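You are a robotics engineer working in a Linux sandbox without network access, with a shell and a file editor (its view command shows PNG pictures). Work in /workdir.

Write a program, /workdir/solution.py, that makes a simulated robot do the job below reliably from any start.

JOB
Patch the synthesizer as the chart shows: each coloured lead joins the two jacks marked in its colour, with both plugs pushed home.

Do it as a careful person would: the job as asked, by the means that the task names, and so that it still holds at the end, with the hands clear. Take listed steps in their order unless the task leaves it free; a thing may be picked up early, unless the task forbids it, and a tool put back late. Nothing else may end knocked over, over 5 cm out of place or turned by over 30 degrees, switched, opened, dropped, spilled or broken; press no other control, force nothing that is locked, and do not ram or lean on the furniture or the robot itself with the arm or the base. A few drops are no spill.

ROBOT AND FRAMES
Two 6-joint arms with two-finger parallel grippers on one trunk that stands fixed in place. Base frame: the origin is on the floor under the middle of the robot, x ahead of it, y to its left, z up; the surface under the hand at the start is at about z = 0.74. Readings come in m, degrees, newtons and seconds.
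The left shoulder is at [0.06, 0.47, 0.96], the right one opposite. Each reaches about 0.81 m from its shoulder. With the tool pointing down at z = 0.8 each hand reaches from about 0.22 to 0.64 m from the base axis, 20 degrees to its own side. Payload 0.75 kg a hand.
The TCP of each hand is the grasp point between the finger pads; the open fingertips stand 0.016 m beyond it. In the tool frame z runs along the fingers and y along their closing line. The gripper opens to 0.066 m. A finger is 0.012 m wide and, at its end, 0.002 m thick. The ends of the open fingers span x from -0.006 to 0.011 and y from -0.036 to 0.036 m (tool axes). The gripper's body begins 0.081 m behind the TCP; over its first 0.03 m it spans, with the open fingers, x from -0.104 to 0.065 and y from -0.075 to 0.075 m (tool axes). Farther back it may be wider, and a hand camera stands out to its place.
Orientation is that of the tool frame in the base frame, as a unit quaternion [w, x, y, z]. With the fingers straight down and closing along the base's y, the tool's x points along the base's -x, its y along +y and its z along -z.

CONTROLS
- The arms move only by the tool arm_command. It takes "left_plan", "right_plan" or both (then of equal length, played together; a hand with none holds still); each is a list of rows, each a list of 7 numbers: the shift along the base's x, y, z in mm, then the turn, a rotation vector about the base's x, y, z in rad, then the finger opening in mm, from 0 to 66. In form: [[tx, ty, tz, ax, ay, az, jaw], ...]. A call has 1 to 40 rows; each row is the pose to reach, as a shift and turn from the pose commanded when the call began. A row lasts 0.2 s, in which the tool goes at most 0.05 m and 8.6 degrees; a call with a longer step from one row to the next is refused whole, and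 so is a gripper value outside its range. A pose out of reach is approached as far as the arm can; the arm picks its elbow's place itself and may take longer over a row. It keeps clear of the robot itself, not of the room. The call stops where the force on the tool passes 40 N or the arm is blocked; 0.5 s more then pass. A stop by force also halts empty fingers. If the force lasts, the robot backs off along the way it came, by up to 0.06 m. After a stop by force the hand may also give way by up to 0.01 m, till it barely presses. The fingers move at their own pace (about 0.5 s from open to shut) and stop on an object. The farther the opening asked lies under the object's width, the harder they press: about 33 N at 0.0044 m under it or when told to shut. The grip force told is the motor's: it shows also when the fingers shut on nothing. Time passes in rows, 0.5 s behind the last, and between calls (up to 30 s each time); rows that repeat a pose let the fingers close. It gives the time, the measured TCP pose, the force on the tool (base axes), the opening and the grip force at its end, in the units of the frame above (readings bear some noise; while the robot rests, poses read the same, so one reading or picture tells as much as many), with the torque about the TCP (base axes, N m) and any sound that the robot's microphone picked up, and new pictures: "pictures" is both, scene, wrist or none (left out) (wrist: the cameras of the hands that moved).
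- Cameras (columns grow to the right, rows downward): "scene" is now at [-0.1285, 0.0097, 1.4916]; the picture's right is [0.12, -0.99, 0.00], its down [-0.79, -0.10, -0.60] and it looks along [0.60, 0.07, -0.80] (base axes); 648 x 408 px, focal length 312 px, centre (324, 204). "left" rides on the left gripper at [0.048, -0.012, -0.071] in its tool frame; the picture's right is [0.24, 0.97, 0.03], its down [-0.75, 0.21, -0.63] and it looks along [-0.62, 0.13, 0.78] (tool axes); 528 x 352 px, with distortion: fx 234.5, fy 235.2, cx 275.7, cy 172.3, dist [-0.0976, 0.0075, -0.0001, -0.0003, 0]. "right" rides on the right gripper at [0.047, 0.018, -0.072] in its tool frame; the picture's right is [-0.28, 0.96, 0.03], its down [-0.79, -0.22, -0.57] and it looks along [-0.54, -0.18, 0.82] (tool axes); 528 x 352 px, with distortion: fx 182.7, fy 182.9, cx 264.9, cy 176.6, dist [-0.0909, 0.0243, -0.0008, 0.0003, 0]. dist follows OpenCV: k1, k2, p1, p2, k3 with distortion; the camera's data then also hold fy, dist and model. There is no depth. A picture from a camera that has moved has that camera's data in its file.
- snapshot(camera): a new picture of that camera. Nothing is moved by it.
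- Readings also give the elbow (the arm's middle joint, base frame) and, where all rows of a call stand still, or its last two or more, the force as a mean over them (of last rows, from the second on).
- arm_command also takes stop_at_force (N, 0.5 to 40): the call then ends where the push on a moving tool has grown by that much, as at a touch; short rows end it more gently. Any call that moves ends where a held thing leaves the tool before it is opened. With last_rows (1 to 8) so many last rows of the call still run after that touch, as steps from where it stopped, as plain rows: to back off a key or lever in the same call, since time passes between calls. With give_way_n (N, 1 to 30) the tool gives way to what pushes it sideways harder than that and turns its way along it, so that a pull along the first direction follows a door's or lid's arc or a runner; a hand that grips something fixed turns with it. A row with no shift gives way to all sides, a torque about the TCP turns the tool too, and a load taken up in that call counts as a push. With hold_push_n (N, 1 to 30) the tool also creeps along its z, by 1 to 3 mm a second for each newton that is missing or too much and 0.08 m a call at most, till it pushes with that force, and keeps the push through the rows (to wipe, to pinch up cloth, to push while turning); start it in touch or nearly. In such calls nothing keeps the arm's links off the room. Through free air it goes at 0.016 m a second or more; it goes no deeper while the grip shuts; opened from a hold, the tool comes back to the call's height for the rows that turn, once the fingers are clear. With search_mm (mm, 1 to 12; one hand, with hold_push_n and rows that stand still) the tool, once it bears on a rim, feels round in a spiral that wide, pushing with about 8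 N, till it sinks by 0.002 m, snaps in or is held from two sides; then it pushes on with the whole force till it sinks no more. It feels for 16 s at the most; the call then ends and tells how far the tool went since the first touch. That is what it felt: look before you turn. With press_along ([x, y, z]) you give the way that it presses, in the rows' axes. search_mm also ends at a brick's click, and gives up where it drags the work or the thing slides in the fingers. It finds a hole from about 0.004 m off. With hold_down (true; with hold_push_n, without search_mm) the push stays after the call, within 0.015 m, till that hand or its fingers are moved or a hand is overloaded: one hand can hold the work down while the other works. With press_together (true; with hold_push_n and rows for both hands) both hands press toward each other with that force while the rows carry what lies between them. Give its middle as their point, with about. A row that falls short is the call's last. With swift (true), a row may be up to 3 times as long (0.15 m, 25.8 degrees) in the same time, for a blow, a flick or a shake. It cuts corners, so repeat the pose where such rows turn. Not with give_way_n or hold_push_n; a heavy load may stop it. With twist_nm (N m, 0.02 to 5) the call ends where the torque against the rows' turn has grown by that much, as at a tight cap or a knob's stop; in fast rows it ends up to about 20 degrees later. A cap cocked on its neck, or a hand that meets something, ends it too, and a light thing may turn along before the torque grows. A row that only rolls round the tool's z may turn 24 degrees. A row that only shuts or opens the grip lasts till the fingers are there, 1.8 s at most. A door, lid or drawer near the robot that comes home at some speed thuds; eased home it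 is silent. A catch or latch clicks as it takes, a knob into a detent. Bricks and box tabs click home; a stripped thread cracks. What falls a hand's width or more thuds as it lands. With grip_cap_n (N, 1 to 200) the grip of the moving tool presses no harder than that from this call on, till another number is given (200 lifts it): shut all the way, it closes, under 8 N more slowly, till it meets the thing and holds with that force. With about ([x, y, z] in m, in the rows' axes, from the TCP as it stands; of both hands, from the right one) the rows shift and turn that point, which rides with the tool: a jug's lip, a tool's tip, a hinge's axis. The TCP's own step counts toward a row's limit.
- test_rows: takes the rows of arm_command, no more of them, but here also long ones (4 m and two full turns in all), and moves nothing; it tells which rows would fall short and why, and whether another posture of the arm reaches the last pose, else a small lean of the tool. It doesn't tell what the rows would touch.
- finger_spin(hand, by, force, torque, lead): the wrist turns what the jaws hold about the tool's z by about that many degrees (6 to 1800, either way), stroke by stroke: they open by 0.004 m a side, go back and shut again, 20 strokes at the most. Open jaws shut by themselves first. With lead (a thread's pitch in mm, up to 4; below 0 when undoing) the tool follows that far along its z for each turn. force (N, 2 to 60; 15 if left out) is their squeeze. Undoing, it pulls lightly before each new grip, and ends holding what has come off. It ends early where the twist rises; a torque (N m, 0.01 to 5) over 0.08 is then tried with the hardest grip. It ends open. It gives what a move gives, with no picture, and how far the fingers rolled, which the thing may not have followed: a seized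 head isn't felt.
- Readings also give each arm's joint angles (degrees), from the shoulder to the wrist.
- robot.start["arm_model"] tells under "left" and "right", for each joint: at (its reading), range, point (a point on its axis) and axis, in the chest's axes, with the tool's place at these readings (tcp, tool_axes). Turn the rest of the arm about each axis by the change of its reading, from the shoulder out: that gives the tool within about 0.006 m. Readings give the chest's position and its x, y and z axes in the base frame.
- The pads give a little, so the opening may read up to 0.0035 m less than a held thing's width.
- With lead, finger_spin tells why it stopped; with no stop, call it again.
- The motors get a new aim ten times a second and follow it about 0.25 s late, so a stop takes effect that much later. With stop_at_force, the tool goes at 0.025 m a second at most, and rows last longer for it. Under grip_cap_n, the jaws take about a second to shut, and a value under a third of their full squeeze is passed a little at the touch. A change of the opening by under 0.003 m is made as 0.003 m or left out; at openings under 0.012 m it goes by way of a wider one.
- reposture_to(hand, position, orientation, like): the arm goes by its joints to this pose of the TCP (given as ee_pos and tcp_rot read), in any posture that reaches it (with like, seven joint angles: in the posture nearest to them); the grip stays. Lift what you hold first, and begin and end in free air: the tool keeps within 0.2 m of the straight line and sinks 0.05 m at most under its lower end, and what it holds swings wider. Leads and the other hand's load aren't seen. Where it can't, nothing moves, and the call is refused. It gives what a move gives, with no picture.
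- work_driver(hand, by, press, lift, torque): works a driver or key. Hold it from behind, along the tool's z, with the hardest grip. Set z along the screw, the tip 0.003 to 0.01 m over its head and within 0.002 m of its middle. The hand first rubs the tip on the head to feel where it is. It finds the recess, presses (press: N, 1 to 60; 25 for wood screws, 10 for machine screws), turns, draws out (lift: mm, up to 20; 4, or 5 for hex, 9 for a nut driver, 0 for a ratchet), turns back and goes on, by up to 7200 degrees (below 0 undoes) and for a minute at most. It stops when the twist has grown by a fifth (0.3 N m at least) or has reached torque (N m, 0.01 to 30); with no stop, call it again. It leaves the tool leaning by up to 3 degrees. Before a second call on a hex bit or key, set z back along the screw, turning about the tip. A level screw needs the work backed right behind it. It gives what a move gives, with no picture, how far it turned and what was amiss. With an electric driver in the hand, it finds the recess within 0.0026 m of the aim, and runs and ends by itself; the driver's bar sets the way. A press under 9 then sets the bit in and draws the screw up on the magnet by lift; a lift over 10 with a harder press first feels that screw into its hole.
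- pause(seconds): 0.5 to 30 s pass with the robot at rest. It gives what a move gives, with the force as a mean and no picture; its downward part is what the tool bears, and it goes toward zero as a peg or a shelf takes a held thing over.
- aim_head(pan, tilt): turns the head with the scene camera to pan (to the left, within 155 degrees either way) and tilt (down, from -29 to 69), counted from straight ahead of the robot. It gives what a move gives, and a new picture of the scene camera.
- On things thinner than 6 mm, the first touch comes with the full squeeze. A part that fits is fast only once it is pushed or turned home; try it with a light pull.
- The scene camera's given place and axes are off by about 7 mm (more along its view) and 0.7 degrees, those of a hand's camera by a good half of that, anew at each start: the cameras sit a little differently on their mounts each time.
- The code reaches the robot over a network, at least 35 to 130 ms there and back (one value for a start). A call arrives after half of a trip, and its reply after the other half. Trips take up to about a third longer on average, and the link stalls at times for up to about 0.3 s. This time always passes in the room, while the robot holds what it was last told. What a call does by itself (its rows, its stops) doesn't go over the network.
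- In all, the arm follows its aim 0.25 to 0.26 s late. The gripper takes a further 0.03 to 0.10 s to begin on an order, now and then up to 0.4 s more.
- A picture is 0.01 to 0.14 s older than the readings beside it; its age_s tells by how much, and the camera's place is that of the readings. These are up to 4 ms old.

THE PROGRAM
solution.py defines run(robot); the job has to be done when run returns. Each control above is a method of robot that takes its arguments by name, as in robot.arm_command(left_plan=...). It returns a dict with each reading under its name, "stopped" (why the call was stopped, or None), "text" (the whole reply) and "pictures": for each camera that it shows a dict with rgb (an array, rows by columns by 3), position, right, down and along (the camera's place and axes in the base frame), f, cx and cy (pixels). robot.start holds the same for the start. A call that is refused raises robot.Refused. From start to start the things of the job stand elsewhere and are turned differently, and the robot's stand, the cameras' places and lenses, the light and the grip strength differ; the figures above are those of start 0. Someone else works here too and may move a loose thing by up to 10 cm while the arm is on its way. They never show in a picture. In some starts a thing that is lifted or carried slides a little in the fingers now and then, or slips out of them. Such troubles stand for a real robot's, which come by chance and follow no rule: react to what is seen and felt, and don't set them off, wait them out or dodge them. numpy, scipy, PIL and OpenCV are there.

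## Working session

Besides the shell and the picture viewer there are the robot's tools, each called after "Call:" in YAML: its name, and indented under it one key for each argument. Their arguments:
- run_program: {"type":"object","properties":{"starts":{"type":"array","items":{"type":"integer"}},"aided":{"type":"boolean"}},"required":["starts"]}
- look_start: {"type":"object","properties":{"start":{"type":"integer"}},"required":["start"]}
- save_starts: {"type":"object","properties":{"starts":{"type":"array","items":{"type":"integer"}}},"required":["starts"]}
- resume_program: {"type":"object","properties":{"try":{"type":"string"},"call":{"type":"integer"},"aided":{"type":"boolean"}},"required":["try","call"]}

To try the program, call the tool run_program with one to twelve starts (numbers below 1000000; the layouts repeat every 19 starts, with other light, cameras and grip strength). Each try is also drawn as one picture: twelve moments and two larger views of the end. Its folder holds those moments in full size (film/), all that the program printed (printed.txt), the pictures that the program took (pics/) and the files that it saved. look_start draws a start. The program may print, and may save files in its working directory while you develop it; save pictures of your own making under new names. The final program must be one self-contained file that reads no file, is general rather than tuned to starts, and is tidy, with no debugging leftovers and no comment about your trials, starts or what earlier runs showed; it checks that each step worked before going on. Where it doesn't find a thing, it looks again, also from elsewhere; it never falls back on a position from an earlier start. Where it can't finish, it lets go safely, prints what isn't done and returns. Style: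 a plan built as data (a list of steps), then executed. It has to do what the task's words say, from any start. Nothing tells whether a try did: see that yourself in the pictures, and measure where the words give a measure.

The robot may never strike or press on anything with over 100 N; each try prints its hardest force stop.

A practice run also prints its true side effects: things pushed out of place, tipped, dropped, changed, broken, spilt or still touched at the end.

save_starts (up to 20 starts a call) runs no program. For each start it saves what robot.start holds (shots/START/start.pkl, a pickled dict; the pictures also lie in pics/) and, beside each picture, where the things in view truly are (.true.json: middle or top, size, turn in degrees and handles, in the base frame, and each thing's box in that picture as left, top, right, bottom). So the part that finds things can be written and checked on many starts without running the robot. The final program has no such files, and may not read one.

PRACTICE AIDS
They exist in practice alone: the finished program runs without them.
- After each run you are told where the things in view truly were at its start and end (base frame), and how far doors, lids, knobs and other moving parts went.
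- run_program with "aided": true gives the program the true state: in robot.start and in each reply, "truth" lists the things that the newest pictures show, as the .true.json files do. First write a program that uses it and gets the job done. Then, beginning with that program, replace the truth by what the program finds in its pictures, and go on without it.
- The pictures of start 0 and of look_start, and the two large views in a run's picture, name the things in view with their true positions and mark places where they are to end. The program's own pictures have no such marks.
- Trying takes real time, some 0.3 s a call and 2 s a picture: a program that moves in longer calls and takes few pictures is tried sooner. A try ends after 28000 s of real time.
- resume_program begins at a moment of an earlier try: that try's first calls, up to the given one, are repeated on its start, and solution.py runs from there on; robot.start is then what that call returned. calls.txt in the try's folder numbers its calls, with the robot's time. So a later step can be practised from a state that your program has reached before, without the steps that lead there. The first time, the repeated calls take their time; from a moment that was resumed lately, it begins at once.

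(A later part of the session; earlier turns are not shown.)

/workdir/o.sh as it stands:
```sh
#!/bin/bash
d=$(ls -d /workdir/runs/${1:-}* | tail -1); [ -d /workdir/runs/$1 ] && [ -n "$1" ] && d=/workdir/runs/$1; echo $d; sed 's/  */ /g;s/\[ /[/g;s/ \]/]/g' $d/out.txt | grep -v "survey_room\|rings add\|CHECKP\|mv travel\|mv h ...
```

```bash
cd /workdir && cat src/hand.py src/pick.py
```

```text
# ---------------------------------------------------------------------------------------------- from hand to hand

PIN_SLANT = 1.25


def upright(values):
    """Plug poses from place, lean about x and y, and the heading of the hand that holds it."""
    return pose(turn(values[..., 3:6] * LEVEL) @ leaning(values[..., 5], 0), values[..., :3])


def rolled(plug, angle):
    return plug @ pose(about(Z, -angle))


def dangling(arm, place, aside):
    """A plug that hangs straight down, for an arm that comes from `aside` (rad) of the line from its shoulder."""
    return pose(leaning(bearing(place - arm.kin.shoulder) + aside, 0), place)


def holding(arm, plug):
    """Joint angles that bring the held plug to a pose."""
    return arm.kin.solve(plug @ inverse(arm.held))


def droop(room, plug):
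    """How plainly the cable leaves a plug away from the hand on its x side, from -1 to 1."""
    pull = -UP if room.anchor is None else unit(unit((room.jacks[room.anchor] - plug[..., :3, 3]) * LEVEL) * 0.5 - UP)
    return -dot(pull, plug[..., :3, 0])


def over_edge(room, points):
    """The cost of holding a lead so near the table's front edge that it might fall beyond it."""
    return excess(-apply(inverse(room.panel), points)[..., 0], 0.04, 0.04) + excess(-points[..., 0], -0.38, 0.04)


def see_plug(rig, arm, colour, shots, guess, spread, slack):
    """Add a new shot to the earlier ones, and fit the plug to them all."""
    shots.insert(0, rig.shot(arm, colour))
    plug, scores = find_plug(shots, guess, spread, slack)
    if scores[0] < 0.4:
        raise Trouble("the %s hand does not see the %s plug" % (arm.hand, colour))
    return plug


def take(rig, arm, hold, slant, plug):
    rig.go(arm, grasp(plug, hold, slant, 0.015), grasp(plug, hold, slant), speed=0.04)
    close_on(rig, arm, hold, plug)


def plan_meeting(rig, giver, hold, slant):
    """Where a hand takes a plug over: the plug's pose as the giver holds it, as the taker will, and the slant."""
    room, taker = rig.room, rig.other(giver)
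    freedom = 0.02 if hold is READY else 0.25

    def cost(v):
        given = upright(v)
        taken = rolled(given, v[:, 6] - v[:, 5])
        postures = {giver: holding(giver, given), taker: taker.kin.solve(grasp(taken, hold, v[:, 7]))}
        before = {giver: postures[giver], taker: taker.kin.solve(grasp(taken, hold, v[:, 7], 0.06))}
        total = (crowding(rig, postures, {giver: 1000 * giver.hold.width + 10, taker: hold.jaw}) + taker.kin.strain(before[taker])
                 + giver.kin.strain(holding(giver, given @ pose(position=[0.04, 0, 0]))) + ((v[:, 7] - slant) / freedom) ** 2
                 + excess(-droop(room, given), -0.1, 0.1) + excess(-droop(room, taken), -0.15, 0.1) * (hold is READY)
                 + excess(np.cos(v[:, 6] - v[:, 5]), -0.3, 0.15) + excess(-np.cos(v[:, 6] - v[:, 5]), 0.8, 0.2) * (hold is READY)
                 + dot(v[:, 3:5], v[:, 3:5]) * (hold is READY))
        if room.anchor is not None:
            return total + excess(slack(given, room.home(room.anchor), room.size), 0.06, 0.03)
        end = hanging(given, room.size)[:, -2]
        if hold is READY:
            total += giver.kin.strain(giver.kin.solve(grasp(dangling(giver, end, 0.5), BY_PIN, PIN_SLANT, -0.02)))
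        return total + over_edge(room, end) + ((end[:, 2] - room.panel[2, 3] - 0.12) / 0.02) ** 2

    place = [0.4, 0.1 * taker.side, 1.2] if room.anchor is None else room.jacks[room.anchor] + [-0.13, 0, 0.14]
    leans = [(0, 0.2)] if hold is READY else [(0, 0.3), (0, 1.2), (0.8 * giver.side, 0.5)]
    values = feasible(cost, [[*place, *lean, -giver.side * a, giver.side * (2.1 - a), slant] for lean in leans for a in (0.6, 1.4)],
                      [0.05, 0.06, 0.03, 0.2, 0.2, 0.4, 0.4, freedom], 800, 14)
    return upright(values), rolled(upright(values), values[6] - values[5]), values[7]


def pivoted(held, angle):
    """A plug's pose in the hand after it has turned between the finger pads."""
    return held @ pose(about(Y, angle), BODY_MIDDLE) @ pose(position=-BODY_MIDDLE)


def see_slant(rig, arm, colour):
    """A hand's own camera cannot tell how its plug slants, but the other hand's can."""
    guess = arm.tool @ arm.held
    plug, scores = find_plug([rig.shot(rig.other(arm), colour, FRONT_ONLY)], guess, [0.08, 0.003, 0.003, 0.003, 0.003])
    if scores[0] > 0.55:
        arm.held = pivoted(arm.held, dot(plug[:3, 2], guess[:3, 0]))


def hand_over(rig, giver, colour, hold, slant):
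    """Pass the plug that one hand holds to the other hand."""
    taker = rig.other(giver)
    given, taken, slant = plan_meeting(rig, giver, hold, slant)
    taker.jaw, shots, offering = hold.jaw + 16, [], holding(giver, given)
    travel(rig, {giver: offering, taker: side_view(rig, taker, taken, hold, slant, 0.06, offering)}, 0.15)
    rig.call("pause", seconds=0.5)
    plug = see_plug(rig, taker, colour, shots, taken, [0.2, 0.2, 0.007, 0.007, 0.007], 0.001)
    taker.jaw = hold.jaw
    rig.go(taker, grasp(plug, hold, slant, 0.05), grasp(plug, hold, slant, 0.025))
    take(rig, taker, hold, slant, see_plug(rig, taker, colour, shots, plug, [0.1, 0.1, 0.004, 0.004, 0.004], 0.001))
    let_go(rig, giver, 1000 * giver.hold.width + 10)
    rig.go(giver, shifted(giver.tool, given[:3, 0] * 0.025))
    giver.jaw = WIDE if hold is READY else giver.jaw
    rig.go(giver, shifted(giver.tool, given[:3, 0] * 0.015))
    if hold is READY:
        see_slant(rig, taker, colour)


def plan_catch(rig, arm, plug):
    """How an arm best takes a dangling plug by its pin: the plug's pose rolled to suit, and the slant."""
    def cost(v):
        near, far = (arm.kin.solve(grasp(rolled(plug, v[:, 0]), BY_PIN, v[:, 1], short)) for short in (0, 0.05))
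        return (crowding(rig, {arm: near}, {arm: BY_PIN.jaw}) + arm.kin.strain(far) + ((v[:, 1] - PIN_SLANT) / 0.2) ** 2
                + length(far - arm.q))

    roll, slant = feasible(cost, [0, PIN_SLANT], [0.6, 0.15], 200, 5)
    return rolled(plug, roll), slant


def side_view(rig, arm, plug, hold, slant, short, fixed=None):
    """Joint angles from which an arm sees a plug from another side than it will take it from."""
    rolls = np.array([-0.6, -0.45, -0.3, 0.3, 0.45, 0.6])
    postures = arm.kin.solve(grasp(rolled(plug, rolls), hold, slant, short))
    return postures[np.argmin(crowding(rig, {arm: postures}, wary=0.01, fixed=fixed) - 4 * np.abs(rolls))]


def watch_swing(rig, arm, colour, plug):
    """A dangling plug's pose amid its swing, and how far it swings toward the hand and away."""
    seen, phases = [], []
    for _ in range(4):
        phases.append(rig.call("pause", seconds=0.65)["time"] * np.sqrt(9.81 / CABLE_LENGTH / rig.room.size))
        seen.append(see_plug(rig, arm, colour, [], plug, [0.04, 0.06, 0.008, 0.008, 0.002], 0.001))
    terms = np.vstack([vector(1, np.cos(phases), np.sin(phases)), 0.1 * np.eye(3)[1:]])
    waves = np.linalg.lstsq(terms, np.vstack([apply(inverse(plug), np.array(seen)[:, :3, 3]), np.zeros((2, 3))]))[0]
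    return pose(frame(np.mean(seen, axis=0)[:3, 2], plug[:3, 0]), apply(plug, waves[0])), length(waves[1:, 0])


def catch_other_end(rig, worker, colour):
    """While the working hand holds one plug up, the other hand takes the dangling one by its pin."""
    helper, shots = rig.other(worker), []
    place = hanging(worker.tool @ worker.held, rig.room.size)[-2]
    plug, slant = plan_catch(rig, helper, dangling(helper, place, 0))
    helper.jaw = WIDE
    travel(rig, {helper: side_view(rig, helper, shifted(plug, UP * 0.07), BY_PIN, 0.9, 0.08)})
    plug = see_plug(rig, helper, colour, shots, plug, [0.15, 0.15, 0.025, 0.025, 0.015], 0.004)
    for short in (0.05, 0.025):
        plug, slant = plan_catch(rig, helper, plug)
        travel(rig, {helper: helper.kin.solve(grasp(plug, BY_PIN, slant, short))}, 0.1)
        plug = see_plug(rig, helper, colour, shots, plug, [0.15, 0.15, 0.008, 0.008, 0.006], 0.004)
    for _ in range(6):
        plug, swing = watch_swing(rig, helper, colour, plug)
        if swing < 0.004:
            break
    helper.jaw = BY_PIN.jaw
    take(rig, helper, BY_PIN, slant, plug)


# ---------------------------------------------------------------------------------------------- picking a plug up

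# Ways to hold a plug: where along it, how far beyond the TCP, the opening before (mm) and the width held.
Hold = namedtuple("Hold", "station depth jaw width")
BY_PIN = Hold(0.020, 0.011, 38.0, 2 * PIN_RADIUS)      # to hand it over
BY_BODY = Hold(-0.013, 0.010, 28.0, 2 * BODY_RADIUS)   # crosswise, as it is lifted from the table
READY = Hold(-0.016, 0.009, 28.0, 2 * BODY_RADIUS)     # along the fingers, to plug it in
Pick = namedtuple("Pick", "cost arm hold plug flat tool")
SCAN_SPOTS = [(x, y * side) for x, y in ((0.04, 0.28), (-0.12, 0.28), (0.2, 0.3), (0.0, 0.09), (-0.13, 0.09), (0.16, 0.1))
              for side in (1, -1)]


def grasp(plug, hold, slant, short=0.0):
    """The tool pose for a hold from the plug's x side, fingers `slant` off its axis, stopping `short` of it."""
    axes = about(Y, -slant)
    return plug @ pose(axes, vector(short, 0, hold.station) - axes @ [0.002, 0, hold.depth])


def in_hand(arm, plug):
    """A plug's pose in the tool's frame, rolled as grasp() has it."""
    local = inverse(arm.tool) @ plug
    return pose(frame(local[:3, 2], np.cross([0, 1, 0], local[:3, 2])), local[:3, 3])


def centred(held, hold):
    """A plug's pose in the tool's frame once the fingers have drawn it into their middle plane."""
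    axes = about(Y, np.arctan2(held[0, 2], held[2, 2]))
    return pose(axes, apply(held, UP * hold.station) * [1, 0, 1] - axes[:, 2] * hold.station)


def grips(arm, hold, size):
    return -0.0032 < arm.opening - hold.width * size < 0.0015


def close_on(rig, arm, hold, plug):
    rig.grip(arm, 0)
    if not grips(arm, hold, rig.room.size):
        rig.grip(arm, hold.jaw)
        raise Trouble("the %s hand missed the plug" % arm.hand)
    arm.hold, arm.held = hold, centred(inverse(arm.tool) @ plug, hold)


def let_go(rig, arm, jaw):
    arm.hold = None
    rig.grip(arm, jaw)


def overlook(rig):
    """Take the arms aside and see from the head where the synthesizer and the chart are now."""
    room = rig.room
    travel(rig, {arm: parked(arm) for arm in rig.arms})
    view = rig.look_round()
    panel, _, score = find_panel(view, room.panel[2, 3], [room.size])
    if score > 0.35 and length(apply(panel, JACKS) - apply(room.panel, JACKS)).max() > 0.01:
        room.panel = panel
    seen = sight_panel(view, room.panel, room.size, (0.01, 0.01))
    if seen and len(seen[1]) >= 6:
        was, now = room.jacks[seen[1]], view.on_plane(seen[2], room.panel[:3, 3])
        arms, others = was - was.mean(axis=0), now - now.mean(axis=0)
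        spin = about(Z, np.cross(arms, others)[:, 2].sum() / dot(arms, others).sum())
        room.panel = pose(spin, now.mean(axis=0) - spin @ was.mean(axis=0)) @ room.panel
    chart, size, score = find_chart(view, rig.head_tint, room.table)
    if score > 0.45:
        room.chart, room.chart_size = chart, size


def thick_spots(room, shot, centre, reach, least, off_panel):
    """Places as high as a lying plug where a shot shows the lead's colour as thick as a plug, the plainest first."""
    step = 0.002
    points = centre * LEVEL + sheet(np.arange(-reach[0], reach[0], step), np.arange(-reach[1], reach[1], step),
                                    room.table + BODY_RADIUS * room.size)
    top = sample(shot.like, shot.view.project(points)) * (shot.view.depth(points) > 0)
    top = cv2.morphologyEx(top, cv2.MORPH_TOPHAT, np.ones((18, 18)))
    strength = cv2.GaussianBlur(top, (0, 0), 0.004 / step) - cv2.GaussianBlur(top, (0, 0), 0.013 / step)
    strength *= room.shows_table(shot.view.eye, points, off_panel)
    if room.anchor is not None:
        strength *= length(np.cross(unit(points - shot.view.eye), apply(room.home(room.anchor), BODY_MIDDLE) - shot.view.eye)) > 0.014
    peaks = (strength >= cv2.dilate(strength, np.ones((7, 7)))) & (strength > least)
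    return points[peaks][np.argsort(-strength[peaks])]


def loose_plugs(room, shots, centre):
    """The plugs that the shots show near a place, as [(pose, lies flat on the table, score)], best first."""
    dice, found = np.random.default_rng(0), []

    def fitted(middles, axes, spread):
        points = middles + axes * BODY_LENGTH * 0.55
        best = np.argmax(np.mean([shot.scores(points, axes) for shot in shots], axis=0))
        plug, scores = find_plug(shots, pose(frame(axes[best], UP), points[best]), spread)
        return plug, float(np.mean(scores))

    for shot in shots:
        for spot in thick_spots(room, shot, centre, (0.13, 0.13), 0.33, shot.colour == "white" and room.gap(centre) > 0.012)[:6]:
            sight = unit(shot.view.eye - spot)
            if any(length(np.cross(apply(plug, BODY_MIDDLE) - spot, sight)) < 0.006 for plug, _, score in found if score > 0.6):
                continue
            plug, score = fitted(spot + dice.normal(size=(500, 3)) * LEVEL * 0.004, heading(dice.uniform(0, 7, 500)), LYING)
            found.append((plug, True, score))
            if score < 0.7:
                middles = spot + sight / sight[2] * dice.uniform(0, 0.13, (4000, 1))
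                plug, other = fitted(middles, unit(dice.normal(size=(4000, 3))), [0.2, 0.2, 0.004, 0.004, 0.004])
                if other > score + 0.1:
                    found[-1] = plug, False, other
    found.sort(key=lambda entry: -entry[2])
    return [entry for i, entry in enumerate(found) if entry[2] > 0.45 and all(
        length(apply(entry[0], BODY_MIDDLE) - apply(better[0], BODY_MIDDLE)) > 0.011 for better in found[:i])]


def view_spot(rig, arm, spot, colour, aside):
    """A close shot of a place, from `aside` (rad) of the line to the arm's shoulder."""
    outward = bearing(spot - arm.kin.shoulder)
    eye = spot + 0.19 * unit(UP - 0.42 * heading(outward + aside))

    def tools(v):
        axes = turn(v[..., :3] * LEVEL) @ leaning(v[..., 2], 0)
        return pose(axes, spot - axes[..., 2] * v[..., 3:])

    def cost(v):
        return (crowding(rig, {arm: arm.kin.solve(tools(v))}, wary=0.02) + (v[:, 2] - outward) ** 2
                + (length(apply(tools(v), arm.mount[:3, 3]) - eye) / 0.025) ** 2)

    arm.jaw = WIDE
    travel(rig, {arm: arm.kin.solve(tools(feasible(cost, [0, 0, outward, 0.115], [0.25, 0.25, 0.4, 0.015], 200)))})
    return rig.shot(arm, colour)


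def feasible(cost, centres, spread, count=600, rounds=8):
    values, least = minimise(cost, centres, spread, count, rounds)
    if least > 60:
        raise Trouble("no posture of the arms was found")
    return values


def plan_pick(rig, arm, hold, plug, flat, shots):
    """The best way for an arm to take a loose plug."""
    width, jaw = hold.width * rig.room.size, 1000 * hold.width + 10
    clutter = [(shot.view, shot.tint.likeness(shot.image, None)) for shot in shots]
    beside = np.outer([-1, 1], width / 2 + np.array([0.0025, 0.005, 0.008])).ravel()
    tread = sheet(np.linspace(-0.004, 0.01, 5), beside, hold.depth + 0.002).reshape(-1, 3)

    def tools(v):
        slant, roll, twist, along, short = v.T
        pivot = UP * hold.station
        return grasp(plug @ pose(about(Z, roll) @ about(X, twist), pivot + vector(0, 0, along)) @ pose(position=-pivot), hold, slant, short)

    def cost(v):
        tool, above = tools(v), tools(v + [0, 0, 0, 0, 0.045])
        litter = np.min([sample(image, view.project(apply(tool, tread)), 1) for view, image in clutter], axis=0)
        return (crowding(rig, {arm: arm.kin.solve(tool)}, {arm: jaw}) + 0.5 * crowding(rig, {arm: arm.kin.solve(above)}, {arm: hold.jaw})
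                + 15 * litter.mean(axis=1) + np.sum(((v - [1.4, 0, 0, 0, 0]) / [0.45, 0.15, 0.3, 0.003, 0.0015]) ** 2, axis=1))

    values, least = minimise(cost, [1.4, 0, 0, 0, 0], [0.4, 0.15, 0.3, 0.002, 0.001], 300)
    return Pick(least, arm, hold, plug, flat, tools(values))


def search_lead(rig, colour, worker):
    """Look for a loose plug of a lead, first where the head sees its colour, and choose how to take it."""
    room, best, seen = rig.room, None, []
    shot = Shot(rig.scene, rig.head_tint, colour, room.size)
    spots = list(thick_spots(room, shot, vector(0.53, 0, 0), (0.34, 0.6), 0.22, colour == "white")[:4])
    for number, spot in enumerate(spots + [apply(room.panel, vector(x, y, 0.007 - CASE_HEIGHT)) for x, y in SCAN_SPOTS]):
        if best and best.cost < (8 if number < len(spots) else 40):
            break
        on_top = rig.scene.on_plane(rig.scene.project(spot), room.panel[:3, 3]) if number < len(spots) else spot + UP * CASE_HEIGHT
        spot = on_top if room.gap(on_top) < 0.008 else spot
        if any(length(spot - other) < 0.05 for other in seen):
            continue
        seen.append(spot)
        looker = min(rig.arms, key=lambda arm: length(spot - arm.kin.shoulder))
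        if length(rig.other(looker).tool[:3, 3] - spot) < 0.35:
            travel(rig, {rig.other(looker): parked(rig.other(looker))})
        shots = [view_spot(rig, looker, spot, colour, aside) for aside in (-0.8, 0.8)]
        for plug, flat, score in loose_plugs(room, shots, spot)[:2]:
            for arm in rig.arms:
                if length(plug[:3, 3] - arm.kin.shoulder) < 0.78:
                    pick = plan_pick(rig, arm, BY_BODY if arm is worker else BY_PIN, plug, flat, shots)
                    pick = pick._replace(cost=pick.cost + excess(-score, -0.8, 0.08) + 2 * (arm is worker))
                    best = pick if best is None or pick.cost < best.cost else best
    if best is None or best.cost > 80:
        raise Trouble("no %s plug was found that can be picked up" % colour)
    return best


def pick_up(rig, colour, worker):
    """Lift a loose plug of a lead: the working hand takes its body, the other hand its pin."""
    overlook(rig)
    _, arm, hold, plug, flat, tool = search_lead(rig, colour, worker)
    if length(rig.other(arm).tool[:3, 3] - plug[:3, 3]) < 0.35:
        travel(rig, {rig.other(arm): parked(rig.other(arm))})
    relative, away = inverse(plug) @ tool, unit(np.cross(tool[:3, 1], plug[:3, 2]))
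    arm.jaw = hold.jaw + 6
    travel(rig, {arm: arm.kin.solve(shifted(tool, away * 0.045))})
    for short in (0.03, 0.014):
        rig.go(arm, shifted(plug @ relative, away * short))
        plug, scores = find_plug([rig.shot(arm, colour)], plug, [0.02, 0.05, 0.0007, 0.002, 0.002])
        if scores[0] < 0.4:
            raise Trouble("the %s plug is no longer where it was seen" % colour)
    arm.jaw = 1000 * hold.width + 10
    rig.go(arm, shifted(plug @ relative, away * 0.012))
    rig.go(arm, plug @ relative, speed=0.03, free=False)
    close_on(rig, arm, hold, plug)
    rig.go(arm, shifted(arm.tool, away * 0.045))
```

```bash
cd /workdir && cat src/plug.py src/cam.py
```

```text
# A plug's frame has its origin in the body's front face and z toward the tip; nominal measures.
PIN_LENGTH, PIN_RADIUS, BODY_LENGTH, BODY_RADIUS, TAIL_LENGTH = 0.028, 0.003, 0.0255, 0.00665, 0.0365
CABLE_RADIUS, CABLE_LENGTH = 0.0021, 0.305
BODY_MIDDLE = np.array([0.0, 0.0, -BODY_LENGTH / 2])
LYING = np.array([0.02, 0.15, 0.001, 0.003, 0.003])    # doubt about a plug that lies flat with its x upward
SIDE, FRONT, REAR = 0, 1, -1
WHOLE, BODY_ONLY, FRONT_ONLY = (-1, 1), (-1, 0.001), (-0.007, 1)


def contour_marks():
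    """Places on a plug's outline: (along the axis, radius, kind, sine of the angle round it, is coloured)."""
    marks = [(s, BODY_RADIUS, SIDE, 1, 1) for s in np.linspace(0.002 - BODY_LENGTH, -0.002, 8)]
    marks += [(-BODY_LENGTH - s, 0.00425 - 0.13 * s, SIDE, 1, 1) for s in (0.005, 0.007, 0.009)]
    marks += [(0, BODY_RADIUS, FRONT, sine, 1) for sine in (0.1, 0.3, 0.62, 0.72, 0.82)]
    marks += [(-BODY_LENGTH, BODY_RADIUS, REAR, sine, 1) for sine in (0.76, 0.84)]
    marks += [(s, PIN_RADIUS, SIDE, 1, 0) for s in np.linspace(0.009, PIN_LENGTH - 0.003, 6)]
    marks += [(PIN_LENGTH, 0.0018, FRONT, sine, 0) for sine in (0.15, 0.45)]
    return np.vstack([marks, np.array(marks) * [1, 1, 1, -1, 1]])


MARKS = contour_marks()
COLOURED, TIP = MARKS[:, 4] > 0, MARKS[:, 0] == PIN_LENGTH
SHADED = 0.8 * ((MARKS[:, 0] == 0) & (np.abs(MARKS[:, 3]) > 0.5))    # the front face may be too dark to show its colour


def outline(eye, points, axes, size, marks):
    """For plugs seen from `eye`: the marks' places and their outward directions across the line of sight."""
    along, radius, kind, sine = marks[:, 0] * size, marks[:, 1] * size, marks[:, 2], marks[:, 3]
    to_eye = eye - points
    height = np.sum(to_eye * axes, axis=1, keepdims=True)
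    near = to_eye - height * axes
    distance = np.maximum(np.linalg.norm(near, axis=1, keepdims=True), 0.01)
    near = near / distance
    near_rim = (kind * (along - height) > 0) | ((along == 0) & (np.abs(sine) < 0.5))
    cosine = np.where(kind == SIDE, radius / distance, np.sqrt(1 - sine ** 2) * np.where(near_rim, 1, -1))
    sine = np.sign(sine) * np.sqrt(1 - cosine ** 2)
    near, across, axes = near[:, None], np.cross(axes, near)[:, None], axes[:, None]
    radial = cosine[..., None] * near + sine[..., None] * across
    places = points[:, None] + along[:, None] * axes + radius[:, None] * radial
    sight = places - eye
    rim = unit(np.sum(sight * radial, -1, keepdims=True) * axes - np.sum(sight * axes, -1, keepdims=True) * radial)
    rim *= np.sign(np.sum(rim * axes, -1, keepdims=True)) * kind[:, None]
    return places, np.where((kind == SIDE)[:, None], radial, rim)


def varied(plug, changes):
    """Places and axes of a plug after (tilt to x, tilt to y, shift x, y, z) in its own frame, about its body."""
    tilt = length(changes[:, :2])[:, None]
    axes = np.hstack([changes[:, :2] * np.sinc(tilt / np.pi), np.cos(tilt)]) @ plug[:3, :3].T
    return apply(plug, changes[:, 2:] + BODY_MIDDLE) - axes * BODY_MIDDLE[2], axes


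def varied_pose(plug, change):
    points, axes = varied(plug, change[None])
    return pose(frame(axes[0], plug[:3, 0]), points[0])


class Shot:
    """A view made ready for finding the plugs of one colour by the part of them that shows."""

    def __init__(self, view, tint, colour, size, part=WHOLE):
        self.view, self.tint, self.size, self.colour, self.part = view, tint, size, colour, part
        self.image = cv2.GaussianBlur(view.rgb.astype(np.float32), (0, 0), 0.7)
        self.like = tint.likeness(self.image, colour)
        self.layers = np.dstack([np.sqrt(self.image + 10), self.like])

    def shows(self, stations):
        return (stations > self.part[0]) & (stations < self.part[1])

    def scores(self, points, axes):
        """From 0 to 1: how much of each plug's outline is an edge, with the lead's colour inside the body."""
        def core(*stations):
            stations = np.array(stations)[self.shows(np.array(stations)), None] * self.size
            return sample(self.like, self.view.project(points[:, None] + stations * axes[:, None])).mean(axis=1)

        some = np.nonzero(self.shows(MARKS[:, 0]))[0][1::2]
        places, outward = outline(self.view.eye, points, axes, self.size, MARKS[some])
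        step = np.maximum(0.0016, 1.2 * length(points - self.view.eye) / self.view.f[0])[:, None, None]
        inner, outer = (sample(self.layers, self.view.project(places + way * step * outward)) for way in (-1, 1))
        contrast = np.sum((inner[..., :3] - outer[..., :3]) ** 2, axis=-1)
        contrast = contrast / (contrast + 0.7)
        border = contrast if self.colour == "white" else 0.25 * contrast + 0.75 * (1 - outer[..., 3])
        body = (np.maximum(inner[..., 3], SHADED[some]) * border)[:, COLOURED[some]].mean(axis=1)
        body = (0.75 * body + 0.25) * core(-0.033, -0.028, -0.02, -0.012, -0.005)
        if self.part is BODY_ONLY:
            return body
        pin = 0.5 * contrast[:, ~(COLOURED | TIP)[some]].mean(axis=1) + 0.5 * contrast[:, TIP[some]].mean(axis=1)
        bare = 1 - 0.3 * core(0.012, 0.018, 0.024) * (self.colour != "white")
        return body * bare * (1 + (pin - 0.8) * (0.2 if self.part is WHOLE else 0.8))

    def edges(self, plug, reach):
        """Edges near the outline: places, outward directions, how far out each lies, a pixel's size there, trust."""
        places, outward = (a[0] for a in outline(self.view.eye, plug[None, :3, 3], plug[None, :3, 2], self.size, MARKS))
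        pixels = self.view.project(places)
        normals = self.view.project(places + 0.001 * outward) - pixels
        scale = 0.001 / (np.linalg.norm(normals, axis=1) + 1e-6)
        offsets = np.arange(-14, 15) * 0.5
        lines = sample(np.dstack([self.image, self.like]), pixels[:, None] + offsets[:, None] * unit(normals)[:, None])
        slope = np.linalg.norm(lines[:, 5:-3, :3] - lines[:, 3:-5, :3], axis=-1)
        inner = np.maximum(lines[:, :-8, 3], SHADED[:, None])
        outer = lines[:, 8:, 3] * (0.3 if self.colour == "white" else 0.9)
        fitting = np.where(COLOURED[:, None], inner * (1 - outer), 0.5)
        peaks = (slope > np.roll(slope, 1, axis=1)) & (slope >= np.roll(slope, -1, axis=1))
        merit = peaks * fitting * slope ** 2 / (slope ** 2 + 100) * np.exp(-0.5 * (offsets[4:-4] / reach) ** 2)
        rows, best = np.arange(len(MARKS)), 1 + np.argmax(merit[:, 1:-1], axis=1)
        found = offsets[4 + best] + 0.5 * vertex(slope[rows, best - 1], slope[rows, best], slope[rows, best + 1])
        seen = self.view.inside(pixels, 5) & (self.view.depth(places) > 0.02) & self.shows(MARKS[:, 0])
        return places, outward, found * scale, scale, merit[rows, best] * seen


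def search_plug(shots, guess, spread):
    """The change to a guessed plug pose that best matches the shots; `spread` is the guess's doubt."""
    dice, eye = np.random.default_rng(0), apply(inverse(guess), shots[0].view.eye)
    changes = dice.normal(size=(5000 if max(spread[2:]) > 0.01 else 1200, 5)) * spread * 1.3
    step = np.minimum(spread, [0.2, 0.2, 0.003, 0.003, 0.003])
    for shrink in (1.0, 0.6, 0.4, 0.3, 0.2, 0.15, 0.0):
        merit = np.mean([shot.scores(*varied(guess, changes)) for shot in shots], axis=0)
        best = changes[np.argsort(0.008 * np.sum((changes / spread) ** 2, axis=1) - merit)[:20]]
        changes = np.repeat(best, 14, axis=0) + dice.normal(size=(280, 5)) * step * shrink
        changes[:, 2:] += unit(changes[:, 2:] - eye) * dice.normal(size=(280, 1)) * min(spread[2:]) * shrink * 1.5
        changes = np.vstack([best, changes])
    return best[0]


def refine_plug(shots, guess, spread, change, slack=0.001):
    """Fit the outline to the edges. All shots but the first may be out of place by `slack`."""
    doubt = np.r_[spread, np.tile([0.25, slack, slack, slack], len(shots))]
    doubt[6:9] = 1e-6
    values = np.r_[change, np.zeros(4 * len(shots))]
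    plug, shifts = varied_pose(guess, change), np.random.default_rng(0).normal(size=(200, 3)) * 1.5
    for first, shot in zip(range(10, len(values), 4), shots[1:]):
        merit = shot.scores(plug[:3, 3] + shifts * slack, np.tile(plug[:3, 2], (len(shifts), 1))) - 0.015 * dot(shifts, shifts)
        values[first:first + 3] = shifts[np.argmax(merit)] * slack
    for reach in (3.0, 3.0, 2.0, 2.0, 1.3, 1.0, 1.0):
        plug = varied_pose(guess, values[:5])
        axis = plug[:3, 2]
        spins = np.cross(axis, varied(guess, values[:5] + 1e-4 * np.eye(5)[:2])[1]) / 1e-4
        firmness, pull = np.diag(doubt ** -2.0), -values / doubt ** 2
        for first, shot in zip(range(5, len(values), 4), shots):
            shown = shifted(plug, values[first + 1:first + 4])
            places, outward, miss, scale, trust = shot.edges(shown, reach)
            slope = np.zeros((len(MARKS), len(values)))
            slope[:, :2], slope[:, 2:5] = np.cross(places - apply(shown, BODY_MIDDLE), outward) @ spins.T, outward @ guess[:3, :3]
            slope[:, first], slope[:, first + 1:first + 4] = scale * COLOURED, outward
            miss = miss - values[first] * slope[:, first]
            weight = trust * (COLOURED | TIP | (reach < 1.5) | (shot.part is FRONT_ONLY)) / (0.4 * scale) ** 2 / (1 + (miss / scale / (0.5 * reach)) ** 2)
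            firmness, pull = firmness + slope.T * weight @ slope, pull + slope.T * weight @ miss
        values = values + np.linalg.solve(firmness, pull)
    return varied_pose(guess, values[:5])


def find_plug(shots, guess, spread, slack=0.001):
    """The pose of the plug near a guess, and how well each shot shows it."""
    spread = np.asarray(spread, float)
    plug = refine_plug(shots, guess, spread, search_plug(shots[:1] if slack > 0.002 else shots, guess, spread), slack)
    return plug, [float(shot.scores(plug[None, :3, 3], plug[None, :3, 2])[0]) for shot in shots]


def pin_evidence(shot, points, axes):
    """How well the picture's edges run along the pins of these plugs and round their tips, in pixels of outline."""
    across, down = (cv2.Sobel(shot.layers[..., :3].sum(axis=2), -1, *order) / 8 for order in ((1, 0), (0, 1)))
    grain = cv2.GaussianBlur(np.dstack([across ** 2 - down ** 2, 2 * across * down, across ** 2 + down ** 2]), (0, 0), 0.5)
    strength = grain[..., 2:]
    grain = grain[..., :2] / (cv2.dilate(strength, np.ones((3, 3)))[..., None] * 0.5 + strength * 0.5 + 0.12)
    ends = points + axes * (PIN_LENGTH - PIN_RADIUS) * shot.size
    sideways = unit(np.cross(axes, ends - shot.view.eye))
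    onward = unit(np.cross(ends - shot.view.eye, sideways))
    angle = np.r_[[-1.0] * 12, np.linspace(-0.8, 0.8, 9), [1.0] * 12][:, None] * np.pi / 2
    back = np.r_[np.linspace(0.015, 0, 12), [0.0] * 9, np.linspace(0, 0.015, 12)][:, None]
    rim = np.sin(angle) * sideways[:, None] + np.cos(angle) * onward[:, None]
    pixels = shot.view.project(ends[:, None] + (rim * PIN_RADIUS * 0.93 - back * axes[:, None]) * shot.size)
    run = np.gradient(pixels, axis=1)
    along = -dot(sample(grain, pixels), heading(2 * bearing(run))[..., :2])
    return np.sum((along - 0.1) * length(run) * (1 + 1.5 * np.cos(angle[:, 0])), axis=1)


class View:
    """A picture with its lens and its camera's pose."""

    def __init__(self, picture, place=None):
        self.picture, self.rgb = picture, picture["rgb"]
        self.f = np.array([picture["f"], picture.get("fy", picture["f"])], float)
        self.centre = np.array([picture["cx"], picture["cy"]], float) - 0.5
        self.dist = np.array(picture.get("dist", np.zeros(5)), float)
        self.told = pose(frame(picture["along"], np.array(picture["right"])), picture["position"])
        self.place = self.told if place is None else place

    def at(self, place):
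        return View(self.picture, place)

    @property
    def eye(self):
        return self.place[:3, 3]

    def bend(self, x, y):
        k1, k2, p1, p2, k3 = self.dist
        r2 = np.minimum(x * x + y * y, 3.0)
        gain = 1 + r2 * (k1 + r2 * (k2 + r2 * k3))
        return gain, 2 * p1 * x * y + p2 * (r2 + 2 * x * x), p1 * (r2 + 2 * y * y) + 2 * p2 * x * y

    def depth(self, points):
        return (np.asarray(points) - self.eye) @ self.place[:3, 2]

    def project(self, points):
        p = (np.asarray(points, float) - self.eye) @ self.place[:3, :3]
        z = np.maximum(p[..., 2], 1e-4)
        x, y = np.clip(p[..., 0] / z, -20, 20), np.clip(p[..., 1] / z, -20, 20)
        gain, dx, dy = self.bend(x, y)
        return np.stack([x * gain + dx, y * gain + dy], -1) * self.f + self.centre

    def rays(self, pixels):
        n = (np.asarray(pixels, float) - self.centre) / self.f
        x, y = n[..., 0], n[..., 1]
        for _ in range(12):
            gain, dx, dy = self.bend(x, y)
            x, y = (n[..., 0] - dx) / gain, (n[..., 1] - dy) / gain
        return unit(np.stack([x, y, np.ones_like(x)], -1)) @ self.place[:3, :3].T

    def on_plane(self, pixels, point, normal=UP):
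        rays = self.rays(pixels)
        return self.eye + rays * (np.dot(point - self.eye, normal) / (rays @ normal))[..., None]

    def inside(self, pixels, margin=2):
        h, w = self.rgb.shape[:2]
        return np.all((pixels > margin) & (pixels < np.array([w, h]) - 1 - margin), axis=-1)


def sample(image, pixels, outside=0):
    """Bilinear values of an image at an array of (column, row) places."""
    flat = np.asarray(pixels, np.float32).reshape(-1, 2)
    padded = np.concatenate([flat, np.zeros((-len(flat) % 256, 2), np.float32)]).reshape(-1, 256, 2)
    if not len(flat):
        return np.zeros(pixels.shape[:-1] + image.shape[2:], image.dtype)
    values = cv2.remap(image, padded, None, cv2.INTER_LINEAR, borderValue=(outside,) * 4)
    return values.reshape((-1,) + image.shape[2:])[:len(flat)].reshape(pixels.shape[:-1] + image.shape[2:])
```

```bash
cd /workdir && ./o.sh 025 | grep -v "mv \|fit \|rings\|opt " | wc -l; ./o.sh 025 | grep -v "mv \|fit \|rings\|opt " | grep -n "PLUG_IN\|PICK_UP\|HAND_OVER\|CATCH\|TROUBLE\|SEATED\|SNAP"
```

```text
189
2:[101 t=0] CATCH_OTHER_END left red
10:[149 t=179] PLUG_IN left red 0
67:TROUBLE the red plug does not find its jack
69:[298 t=315] PLUG_IN left red 0
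80:[316 t=334] @ press 18.0 (0.0,) SNAP 0.9 -0.3 -30.6 lean 0.1 -0.0 F 5 -2 20
81:[317 t=336] @ press 0.0 () SNAP 0.6 0.4 -29.7 lean 0.0 -0.2 F 9 -4 -1
83:[320 t=339] HAND_OVER right red
88:[331 t=355] PLUG_IN left red 2
130:[425 t=445] @ press 18.0 (0.0,) SNAP 1.1 -0.3 -32.7 lean 0.2 -0.1 F 7 -4 16
131:[426 t=447] @ press 0.0 () SNAP 0.5 0.4 -31.5 lean 0.0 -0.1 F 7 -5 -4
133:[429 t=450] PICK_UP orange left
137:[444 t=474] HAND_OVER left orange
141:[454 t=494] HAND_OVER right orange
146:[465 t=509] CATCH_OTHER_END left orange
150:[481 t=525] PLUG_IN left orange 3
163:[501 t=548] @ press 14.0 (0.0,) SNAP -1.1 -0.7 -28.9 lean -0.3 -0.1 F -2 0 16
164:[502 t=550] @ press 0.0 () SNAP -1.2 -0.1 -28.2 lean -0.1 0.0 F -5 4 2
166:[505 t=553] HAND_OVER right orange
171:[516 t=571] PLUG_IN left orange 8
186:[547 t=605] @ press 14.0 (0.0,) SNAP -2.5 -1.0 -27.6 lean -0.2 -0.1 F 0 -2 21
187:[548 t=606] @ press 0.0 () SNAP -2.0 -0.6 -26.9 lean -0.2 0.1 F -6 2 8
189:SEATED 4
```

```bash
cd /workdir && ./o.sh 025 | grep -v "mv \|fit \|rings\|opt " | sed -n '133,189p'
```

```text
[429 t=450] PICK_UP orange left
[435 t=460] loose [('387 384 744', True, 0.61), ('437 349 744', True, 0.57)]
[443 t=472] grip l 0 12.2 F -4 2 3
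[443 t=472] closed held 15.6 0.0 10.5 phi 87.0
[444 t=474] HAND_OVER left orange
[451 t=490] grip r 0 4.8 F -8 -6 0
[451 t=490] closed held -17.4 0.0 4.0 phi 71.6
[452 t=490] grip l 23.299999999999997 23.4 F -3 3 -1
[454 t=494] HAND_OVER right orange
[461 t=504] grip l 0 12.2 F 5 -4 9
[461 t=504] closed held 10.0 0.0 23.0 phi 24.0
[462 t=506] grip r 16.0 15.7 F -4 -6 -3
[465 t=509] slant held 9.8 0.0 23.1 phi 22.7
[465 t=509] CATCH_OTHER_END left orange
[479 t=522] swing 0.4 -0.2 -0.1 -0.0
[481 t=525] grip r 0 4.8 F -3 -6 1
[481 t=525] closed held -15.8 -0.0 2.9 phi 68.3
[481 t=525] PLUG_IN left orange 3
[488 t=534] tip seen held 7.7 0.1 26.4 phi 22.1 lat -0.4
[490 t=535] aim held 7.7 0.1 26.4 phi 22.1 fix 0.2 0.2 -0.4 tip -1.5 -0.1 8.1
[492 t=538] @ trim 0.8 0.1 4.8 F 0 -1 2
[493 t=539] @ trim -0.5 0.6 4.3 F -3 2 -0
[494 t=540] @ trim -0.4 0.3 4.2 F -8 7 1
[495 t=541] @ trim -0.4 0.3 4.2 F -8 7 1
[496 t=542] @ trim -0.6 0.3 3.4 F -10 9 1
[497 t=544] @ sink -1.4 -0.0 -4.0 F 0 -2 3
[498 t=545] @ sink -1.1 -0.1 -8.6 F -1 -0 5
[499 t=546] @ press 14.0 () -1.0 -0.8 -18.7 lean -0.3 0.0 F 4 -4 13
[500 t=547] @ press 14.0 (0.0,) -1.1 -0.7 -23.9 lean -0.3 -0.1 F 5 -5 11
[501 t=548] >> ['heard: snap']
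[501 t=548] @ press 14.0 (0.0,) SNAP -1.1 -0.7 -28.9 lean -0.3 -0.1 F -2 0 16
[502 t=550] @ press 0.0 () SNAP -1.2 -0.1 -28.2 lean -0.1 0.0 F -5 4 2
[504 t=551] grip l 23 23.4 F -2 0 -0
[505 t=553] HAND_OVER right orange
[512 t=567] grip l 0 12.2 F -2 4 1
[512 t=567] closed held 7.7 0.0 23.1 phi 22.8
[513 t=568] grip r 16.0 15.7 F 2 2 3
[516 t=571] slant held 7.6 0.0 23.2 phi 22.1
[516 t=571] PLUG_IN left orange 8
[523 t=581] tip seen held 6.7 -0.3 24.1 phi 22.1 lat -0.7
[525 t=583] aim held 6.7 -0.3 24.1 phi 22.1 fix -0.1 -0.2 0.5 tip 0.5 0.0 9.5
[527 t=585] @ trim -0.2 -0.8 2.9 F 1 -0 2
[528 t=586] @ trim -1.5 0.8 1.6 F -2 2 2
[529 t=587] @ trim 0.4 0.0 1.7 F 3 -3 5
[530 t=588] @ trim 0.3 0.0 1.8 F -1 1 3
[531 t=590] @ sink 0.6 0.1 1.3 F -6 2 9
[539 t=596] tip seen held 7.0 -0.1 23.6 phi 22.1 lat -0.2
[541 t=597] aim held 7.0 -0.1 23.6 phi 22.1 fix 0.1 -0.2 0.5 tip -0.3 0.6 8.3
[543 t=600] @ sink -1.1 -0.8 -5.3 F -0 -1 4
[544 t=602] @ sink -1.0 -1.2 -7.4 F -0 -0 6
[545 t=603] @ press 14.0 () -2.7 -0.8 -16.8 lean -0.3 -0.1 F 2 -3 12
[546 t=604] @ press 14.0 (0.0,) -2.6 -0.7 -24.5 lean -0.5 0.0 F 3 -4 12
[547 t=605] >> ['heard: snap']
[547 t=605] @ press 14.0 (0.0,) SNAP -2.5 -1.0 -27.6 lean -0.2 -0.1 F 0 -2 21
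[548 t=606] @ press 0.0 () SNAP -2.0 -0.6 -26.9 lean -0.2 0.1 F -6 2 8
[550 t=607] grip l 23 23.4 F -3 1 3
SEATED 4
```

```bash
cd /workdir && cat src/kin.py | sed -n 1,400p; cat dev.py
```

```text
"""Patch the synthesizer as its chart shows, with one hand that plugs in and one that hands it the plugs."""
from collections import namedtuple

import cv2
import numpy as np
from scipy.optimize import linear_sum_assignment
from scipy.spatial.transform import Rotation

# ---------------------------------------------------------------------------------------------- geometry

UP = np.array([0.0, 0.0, 1.0])
LEVEL = np.array([1.0, 1.0, 0.0])
X, Y, Z = 0, 1, 2


class Trouble(Exception):
    """A step did not work."""


def length(v):
    return np.linalg.norm(v, axis=-1)


def unit(v):
    return np.asarray(v, float) / (length(v)[..., None] + 1e-12)


def dot(a, b):
    return np.sum(a * b, axis=-1)


def vector(x, y, z):
    return np.stack(np.broadcast_arrays(x, y, z), -1).astype(float)


def heading(angle):
    return vector(np.cos(angle), np.sin(angle), 0)


def bearing(v):
    return np.arctan2(v[..., 1], v[..., 0])


def wrap(angle):
    return (angle + np.pi) % (2 * np.pi) - np.pi


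def turn(spin):
    return Rotation.from_rotvec(spin).as_matrix()


def rotvec(matrix):
    return Rotation.from_matrix(matrix).as_rotvec()


def about(axis, angle):
    out, i, j = np.zeros(np.shape(angle) + (3, 3)), (axis + 1) % 3, (axis + 2) % 3
    out[..., axis, axis] = 1
    out[..., i, i] = out[..., j, j] = np.cos(angle)
    out[..., j, i], out[..., i, j] = np.sin(angle), -np.sin(angle)
    return out


def pose(rotation=np.eye(3), position=np.zeros(3)):
    out = np.zeros(np.broadcast_shapes(np.shape(rotation)[:-2], np.shape(position)[:-1]) + (4, 4))
    out[..., :3, :3], out[..., :3, 3], out[..., 3, 3] = rotation, position, 1
    return out


def inverse(t):
    return np.linalg.inv(t)


def apply(t, points):
    turned = np.asarray(points, float) @ np.swapaxes(t[..., :3, :3], -1, -2)
    return turned + (t[..., :3, 3] if np.ndim(points) == 1 else t[..., None, :3, 3])


def shifted(t, shift):
    return pose(t[..., :3, :3], t[..., :3, 3] + shift)


def nudged(t, change):
    """A pose turned about its own origin by change[:3] and shifted by change[3:6], in the base's axes."""
    return pose(turn(change[..., :3]) @ t[:3, :3], t[:3, 3] + change[..., 3:6])


def frame(z, x):
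    z = unit(z)
    x = unit(x - np.dot(x, z) * z)
    return np.column_stack([x, np.cross(z, x), z])


def leaning(azimuth, tilt):
    """Tool axes with the fingers `tilt` off straight down toward `azimuth`, camera underneath."""
    return about(Z, azimuth) @ about(Y, np.pi - tilt)


def sheet(xs, ys, z=0.0):
    return vector(xs[:, None], ys[None, :], z)


def box_gap(points, low, high):
    """Distance from points to a box; negative inside it."""
    out = np.maximum(np.subtract(low, points), np.subtract(points, high))
    return length(np.maximum(out, 0)) + np.minimum(out.max(axis=-1), 0)


def excess(value, limit, scale):
    """A cost that is nothing up to `limit` and 1 at `scale` beyond it."""
    return (np.maximum(value - limit, 0) / scale) ** 2


def minimise(cost, centres, spread, count=600, rounds=8):
    """The values near one of the centres that cost least, and their cost; `cost` takes many rows at once."""
    dice = np.random.default_rng(0)
    centres, spread = np.atleast_2d(centres), np.asarray(spread, float)
    trials = np.vstack([centres, centres[np.arange(count) % len(centres)] + dice.normal(size=(count, len(spread))) * spread])
    for shrink in np.geomspace(0.6, 0.05, rounds):
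        best = trials[np.argsort(cost(trials))[:10]]
        steps = dice.normal(size=(150, len(spread))) * (dice.random((150, len(spread))) < 0.6)
        trials = np.vstack([best, np.repeat(best, 15, axis=0) + steps * spread * shrink])
    costs = cost(trials)
    return trials[np.argmin(costs)], float(costs.min())


class Kinematics:
    """One arm as waist, shoulder, elbow and a z-y-z wrist; angles in radians, one set or many."""
    USED = [0, 1, 3, 4, 5, 6]

    def __init__(self, model, chest):
        point = apply(chest, np.array(model["point"])[self.USED])
        flip = np.sign(model["axis"][0][2])
        self.sign = np.array([flip, 1, 1, flip, 1, flip])
        self.range = np.sort(np.radians(model["range"])[self.USED] * self.sign[:, None])
        q = self.read(model["at"])
        self.shoulder = point[1]
        self.upper = (about(Z, q[0]) @ about(Y, q[1])).T @ (point[2] - point[1]) * [1, 0, 1]
        self.fore = length(point[4] - point[2])
        self.hand = length(apply(chest, model["tcp"]) - point[4])

    def read(self, degrees):
        return np.radians(degrees)[self.USED] * self.sign

    def chain(self, q):
        r = about(Z, q[..., 0]) @ about(Y, q[..., 1])
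        elbow = self.shoulder + r @ self.upper
        r = r @ about(Y, q[..., 2])
        wrist = elbow + r[..., 2] * self.fore
        r = r @ about(Z, q[..., 3]) @ about(Y, q[..., 4]) @ about(Z, q[..., 5])
        return elbow, wrist, pose(r, wrist + r[..., 2] * self.hand)

    def forward(self, q):
        return self.chain(q)[2]

    def solve(self, tool):
        """Joint angles, elbow up, for tool poses; beyond the arm's reach the elbow's angle leaves its range."""
        d = tool[..., :3, 3] - tool[..., :3, 2] * self.hand - self.shoulder
        a, b = length(self.upper), self.fore
        c = np.clip(length(d), abs(a - b) + 1e-3, a + b - 1e-6)
        crook = np.arctan2(self.upper[0], self.upper[2])
        lift = np.arctan2(length(d[..., :2]), d[..., 2]) - np.arccos((a * a + c * c - b * b) / (2 * a * c)) - crook
        elbow = np.pi - np.arccos((a * a + b * b - c * c) / (2 * a * b)) + crook - 3 * (length(d) - c)
        r = about(Y, -lift - elbow) @ about(Z, -bearing(d)) @ tool[..., :3, :3]
        return np.stack([bearing(d), lift, elbow, bearing(r[..., 2]), np.arccos(np.clip(r[..., 2, 2], -1, 1)),
                         np.arctan2(r[..., 2, 1], -r[..., 2, 0])], -1)

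    def leeway(self, q):
        """How far each joint is from its ends, a stretched elbow and a straight wrist; negative if too near."""
        low = np.maximum(self.range[:, 0] + 0.15, [-9, -9, 0.5, -9, 0.22, -9])
        return np.minimum(q - low, self.range[:, 1] - 0.15 - q)

    def strain(self, q):
        leeway = self.leeway(q)
        return np.sum(excess(-leeway, -0.3, 0.25) + excess(-leeway, -0.08, 0.015), axis=-1)

    def axes(self, q):
        elbow, wrist, tool = self.chain(q)
        waist = about(Z, q[0])
        forearm = waist @ about(Y, q[1] + q[2]) @ about(Z, q[3])
        return (np.array([UP, waist[:, 1], waist[:, 1], forearm[:, 2], forearm[:, 1], tool[:3, 2]]),
                np.array([self.shoulder, self.shoulder, elbow, wrist, wrist, wrist]))

    def torques(self, q, point, force):
        axes, pivots = self.axes(q)
        return dot(axes, np.cross(point - pivots, force))

    def weight(self, q):
        """Rough torques (N m) of the arm's own weight."""
        elbow, wrist, tool = self.chain(q)
        out = np.zeros(6)
        for newtons, point, joints in ((7.8, 0.3 * self.shoulder + 0.7 * elbow, 2), (7.2, 0.37 * elbow + 0.63 * wrist, 3),
                                       (6.5, apply(tool, [-0.01, 0, -0.1]), 6)):
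            out[:joints] += self.torques(q, point, -UP * newtons)[:joints]
        return out
import pickle,glob,os,sys
def load(*names):
    src=''.join(open(f'/workdir/src/{n}.py').read() for n in names)
    open('/tmp/_all.py','w').write(src)
    exec(compile(src,'/tmp/_all.py','exec'),sys._getframe(1).f_globals)
import numpy as np,cv2
from scipy.spatial.transform import Rotation
np.set_printoptions(precision=4,suppress=True,linewidth=200)
def toolof(r,h):
    w=list(r[h+'_tcp_rot']);T=np.eye(4);T[:3,:3]=Rotation.from_quat(w[1:]+w[:1]).as_matrix();T[:3,3]=r[h+'_ee_pos'];return T
def rundir(n): return glob.glob(f'/workdir/runs/{int(n):03d}_*')[0]
def log(n): return pickle.load(open(rundir(n)+'/log.pkl','rb'))
def save(name,rgb): cv2.imwrite('/workdir/v/'+name+'.png',np.ascontiguousarray(rgb[...,::-1]) if rgb.ndim==3 else rgb)
def logof(name): return pickle.load(open('/workdir/runs/'+name+'/log.pkl','rb'))
import zlib,io
def loadall():
    src=''.join(open(f'/workdir/src/{n}.py').read() for n in open('/workdir/src/ORDER').read().split())
    p=f'/tmp/_all{os.getpid()%4}.py';open(p,'w').write(src)
    exec(compile(src,p,'exec'),sys._getframe(1).f_globals)
def kept(path):
    g=sys.modules['__main__'].__dict__
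    class U(pickle.Unpickler):
        def persistent_load(self,p): return None if p=='robot' else g[p]
    if not path.startswith('/'): path='/workdir/runs/'+path
    return U(io.BytesIO(zlib.decompress(open(path,'rb').read()))).load()
rad=np.radians
def drawplug(view,plug,size,px=300,label='',span=.05):
    g=sys.modules['__main__'].__dict__
    P,_=g['outline'](view.eye,plug[None,:3,3],plug[None,:3,2],size,g['MARKS']);p=view.project(P[0])
    c=view.project(plug[:3,3]-.004*plug[:3,2]);half=max(np.abs(p-c).max()*1.35,20)
    k=px/2/half;sg=-1 if view.rgb.shape[0]==352 else 1
    M=np.array([[sg*k,0,px/2-sg*k*c[0]],[0,sg*k,px/2-sg*k*c[1]]])
    im=cv2.warpAffine(view.rgb,M,(px,px),flags=cv2.INTER_CUBIC)
    for q in p@M[:,:2].T+M[:,2]: cv2.circle(im,tuple(int(round(x*16)) for x in q),16,(0,255,255),-1,cv2.LINE_AA,4)
    cv2.putText(im,label,(3,12),0,.4,(255,255,0),1)
    return im
def grid(ims,cols,name='a'):
    ims=list(ims)
    while len(ims)%cols: ims.append(ims[0]*0)
    save(name,np.vstack([np.hstack(ims[i:i+cols]) for i in range(0,len(ims),cols)]))
def oldrig(s):
    "a rig from the survey checkpoints of run 008, in the new form"
    g=sys.modules['__main__'].__dict__
    rig,sv=kept(f'008_start{s}/state_95.bin')[:2]
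    rig.arms=[rig.arms['left'],rig.arms['right']];room=rig.room=g['Room'](sv.__dict__['panel'],sv.__dict__['size'])
    v=kept(f'008_start{s}/keep_73_scene.bin');rig.head_picture=v.picture;rig.head_error=np.linalg.inv(v.told)@v.place
    rig.head_tint=g['Tint']();rig.head_tint.learn(v,room.panel,room.size)
    room.chart,room.chart_size,_=g['find_chart'](v,rig.head_tint,room.table)
    for a,n in zip(rig.arms,('87_scanleft','92_scanright')):
        a.hold=a.held=None;a.tint=g['Tint']();a.tint.learn(kept(f'008_start{s}/keep_{n}.bin'),room.panel,room.size);a.reading=g['parked'](a)-a.offset
    return rig
PAIRS={'red': (0, 2), 'orange': (3, 8), 'yellow': (1, 10), 'green': (4, 18), 'teal': (11, 13), 'blue': (12, 19), 'purple': (5, 20), 'pink': (6, 21), 'white': (7, 22)}
def views(run):
    "({n: View}, entries, fits, rig) of a run"
    g=sys.modules['__main__'].__dict__;run=str(run)
    d=rundir(run) if run.isdigit() else '/workdir/runs/%03d_start%s'%(int(run.split('_')[0]),run.split('_')[1])
    V,F=pickle.load(open(d+'/views.pkl','rb'))
    class L(dict):
        def __missing__(s,n): e=V[n];s[n]=g['View']({**e['picture'],'rgb':cv2.imdecode(e['picture']['rgb'],1)},e['place']);return s[n]
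    rig=kept(sorted(glob.glob(d+'/state_*'),key=lambda p:int(p.split('_')[-1][:-4]))[0])[0];W=L()
    def shot(n,part=None,colour=None):
        c=V[n]['cam'];return g['Shot'](W[n],rig.head_tint if c=='scene' else rig.arms[c=='right'].tint,colour or V[n]['colour'],rig.room.size,part or g['WHOLE'])
    return shot,V,F,rig
```

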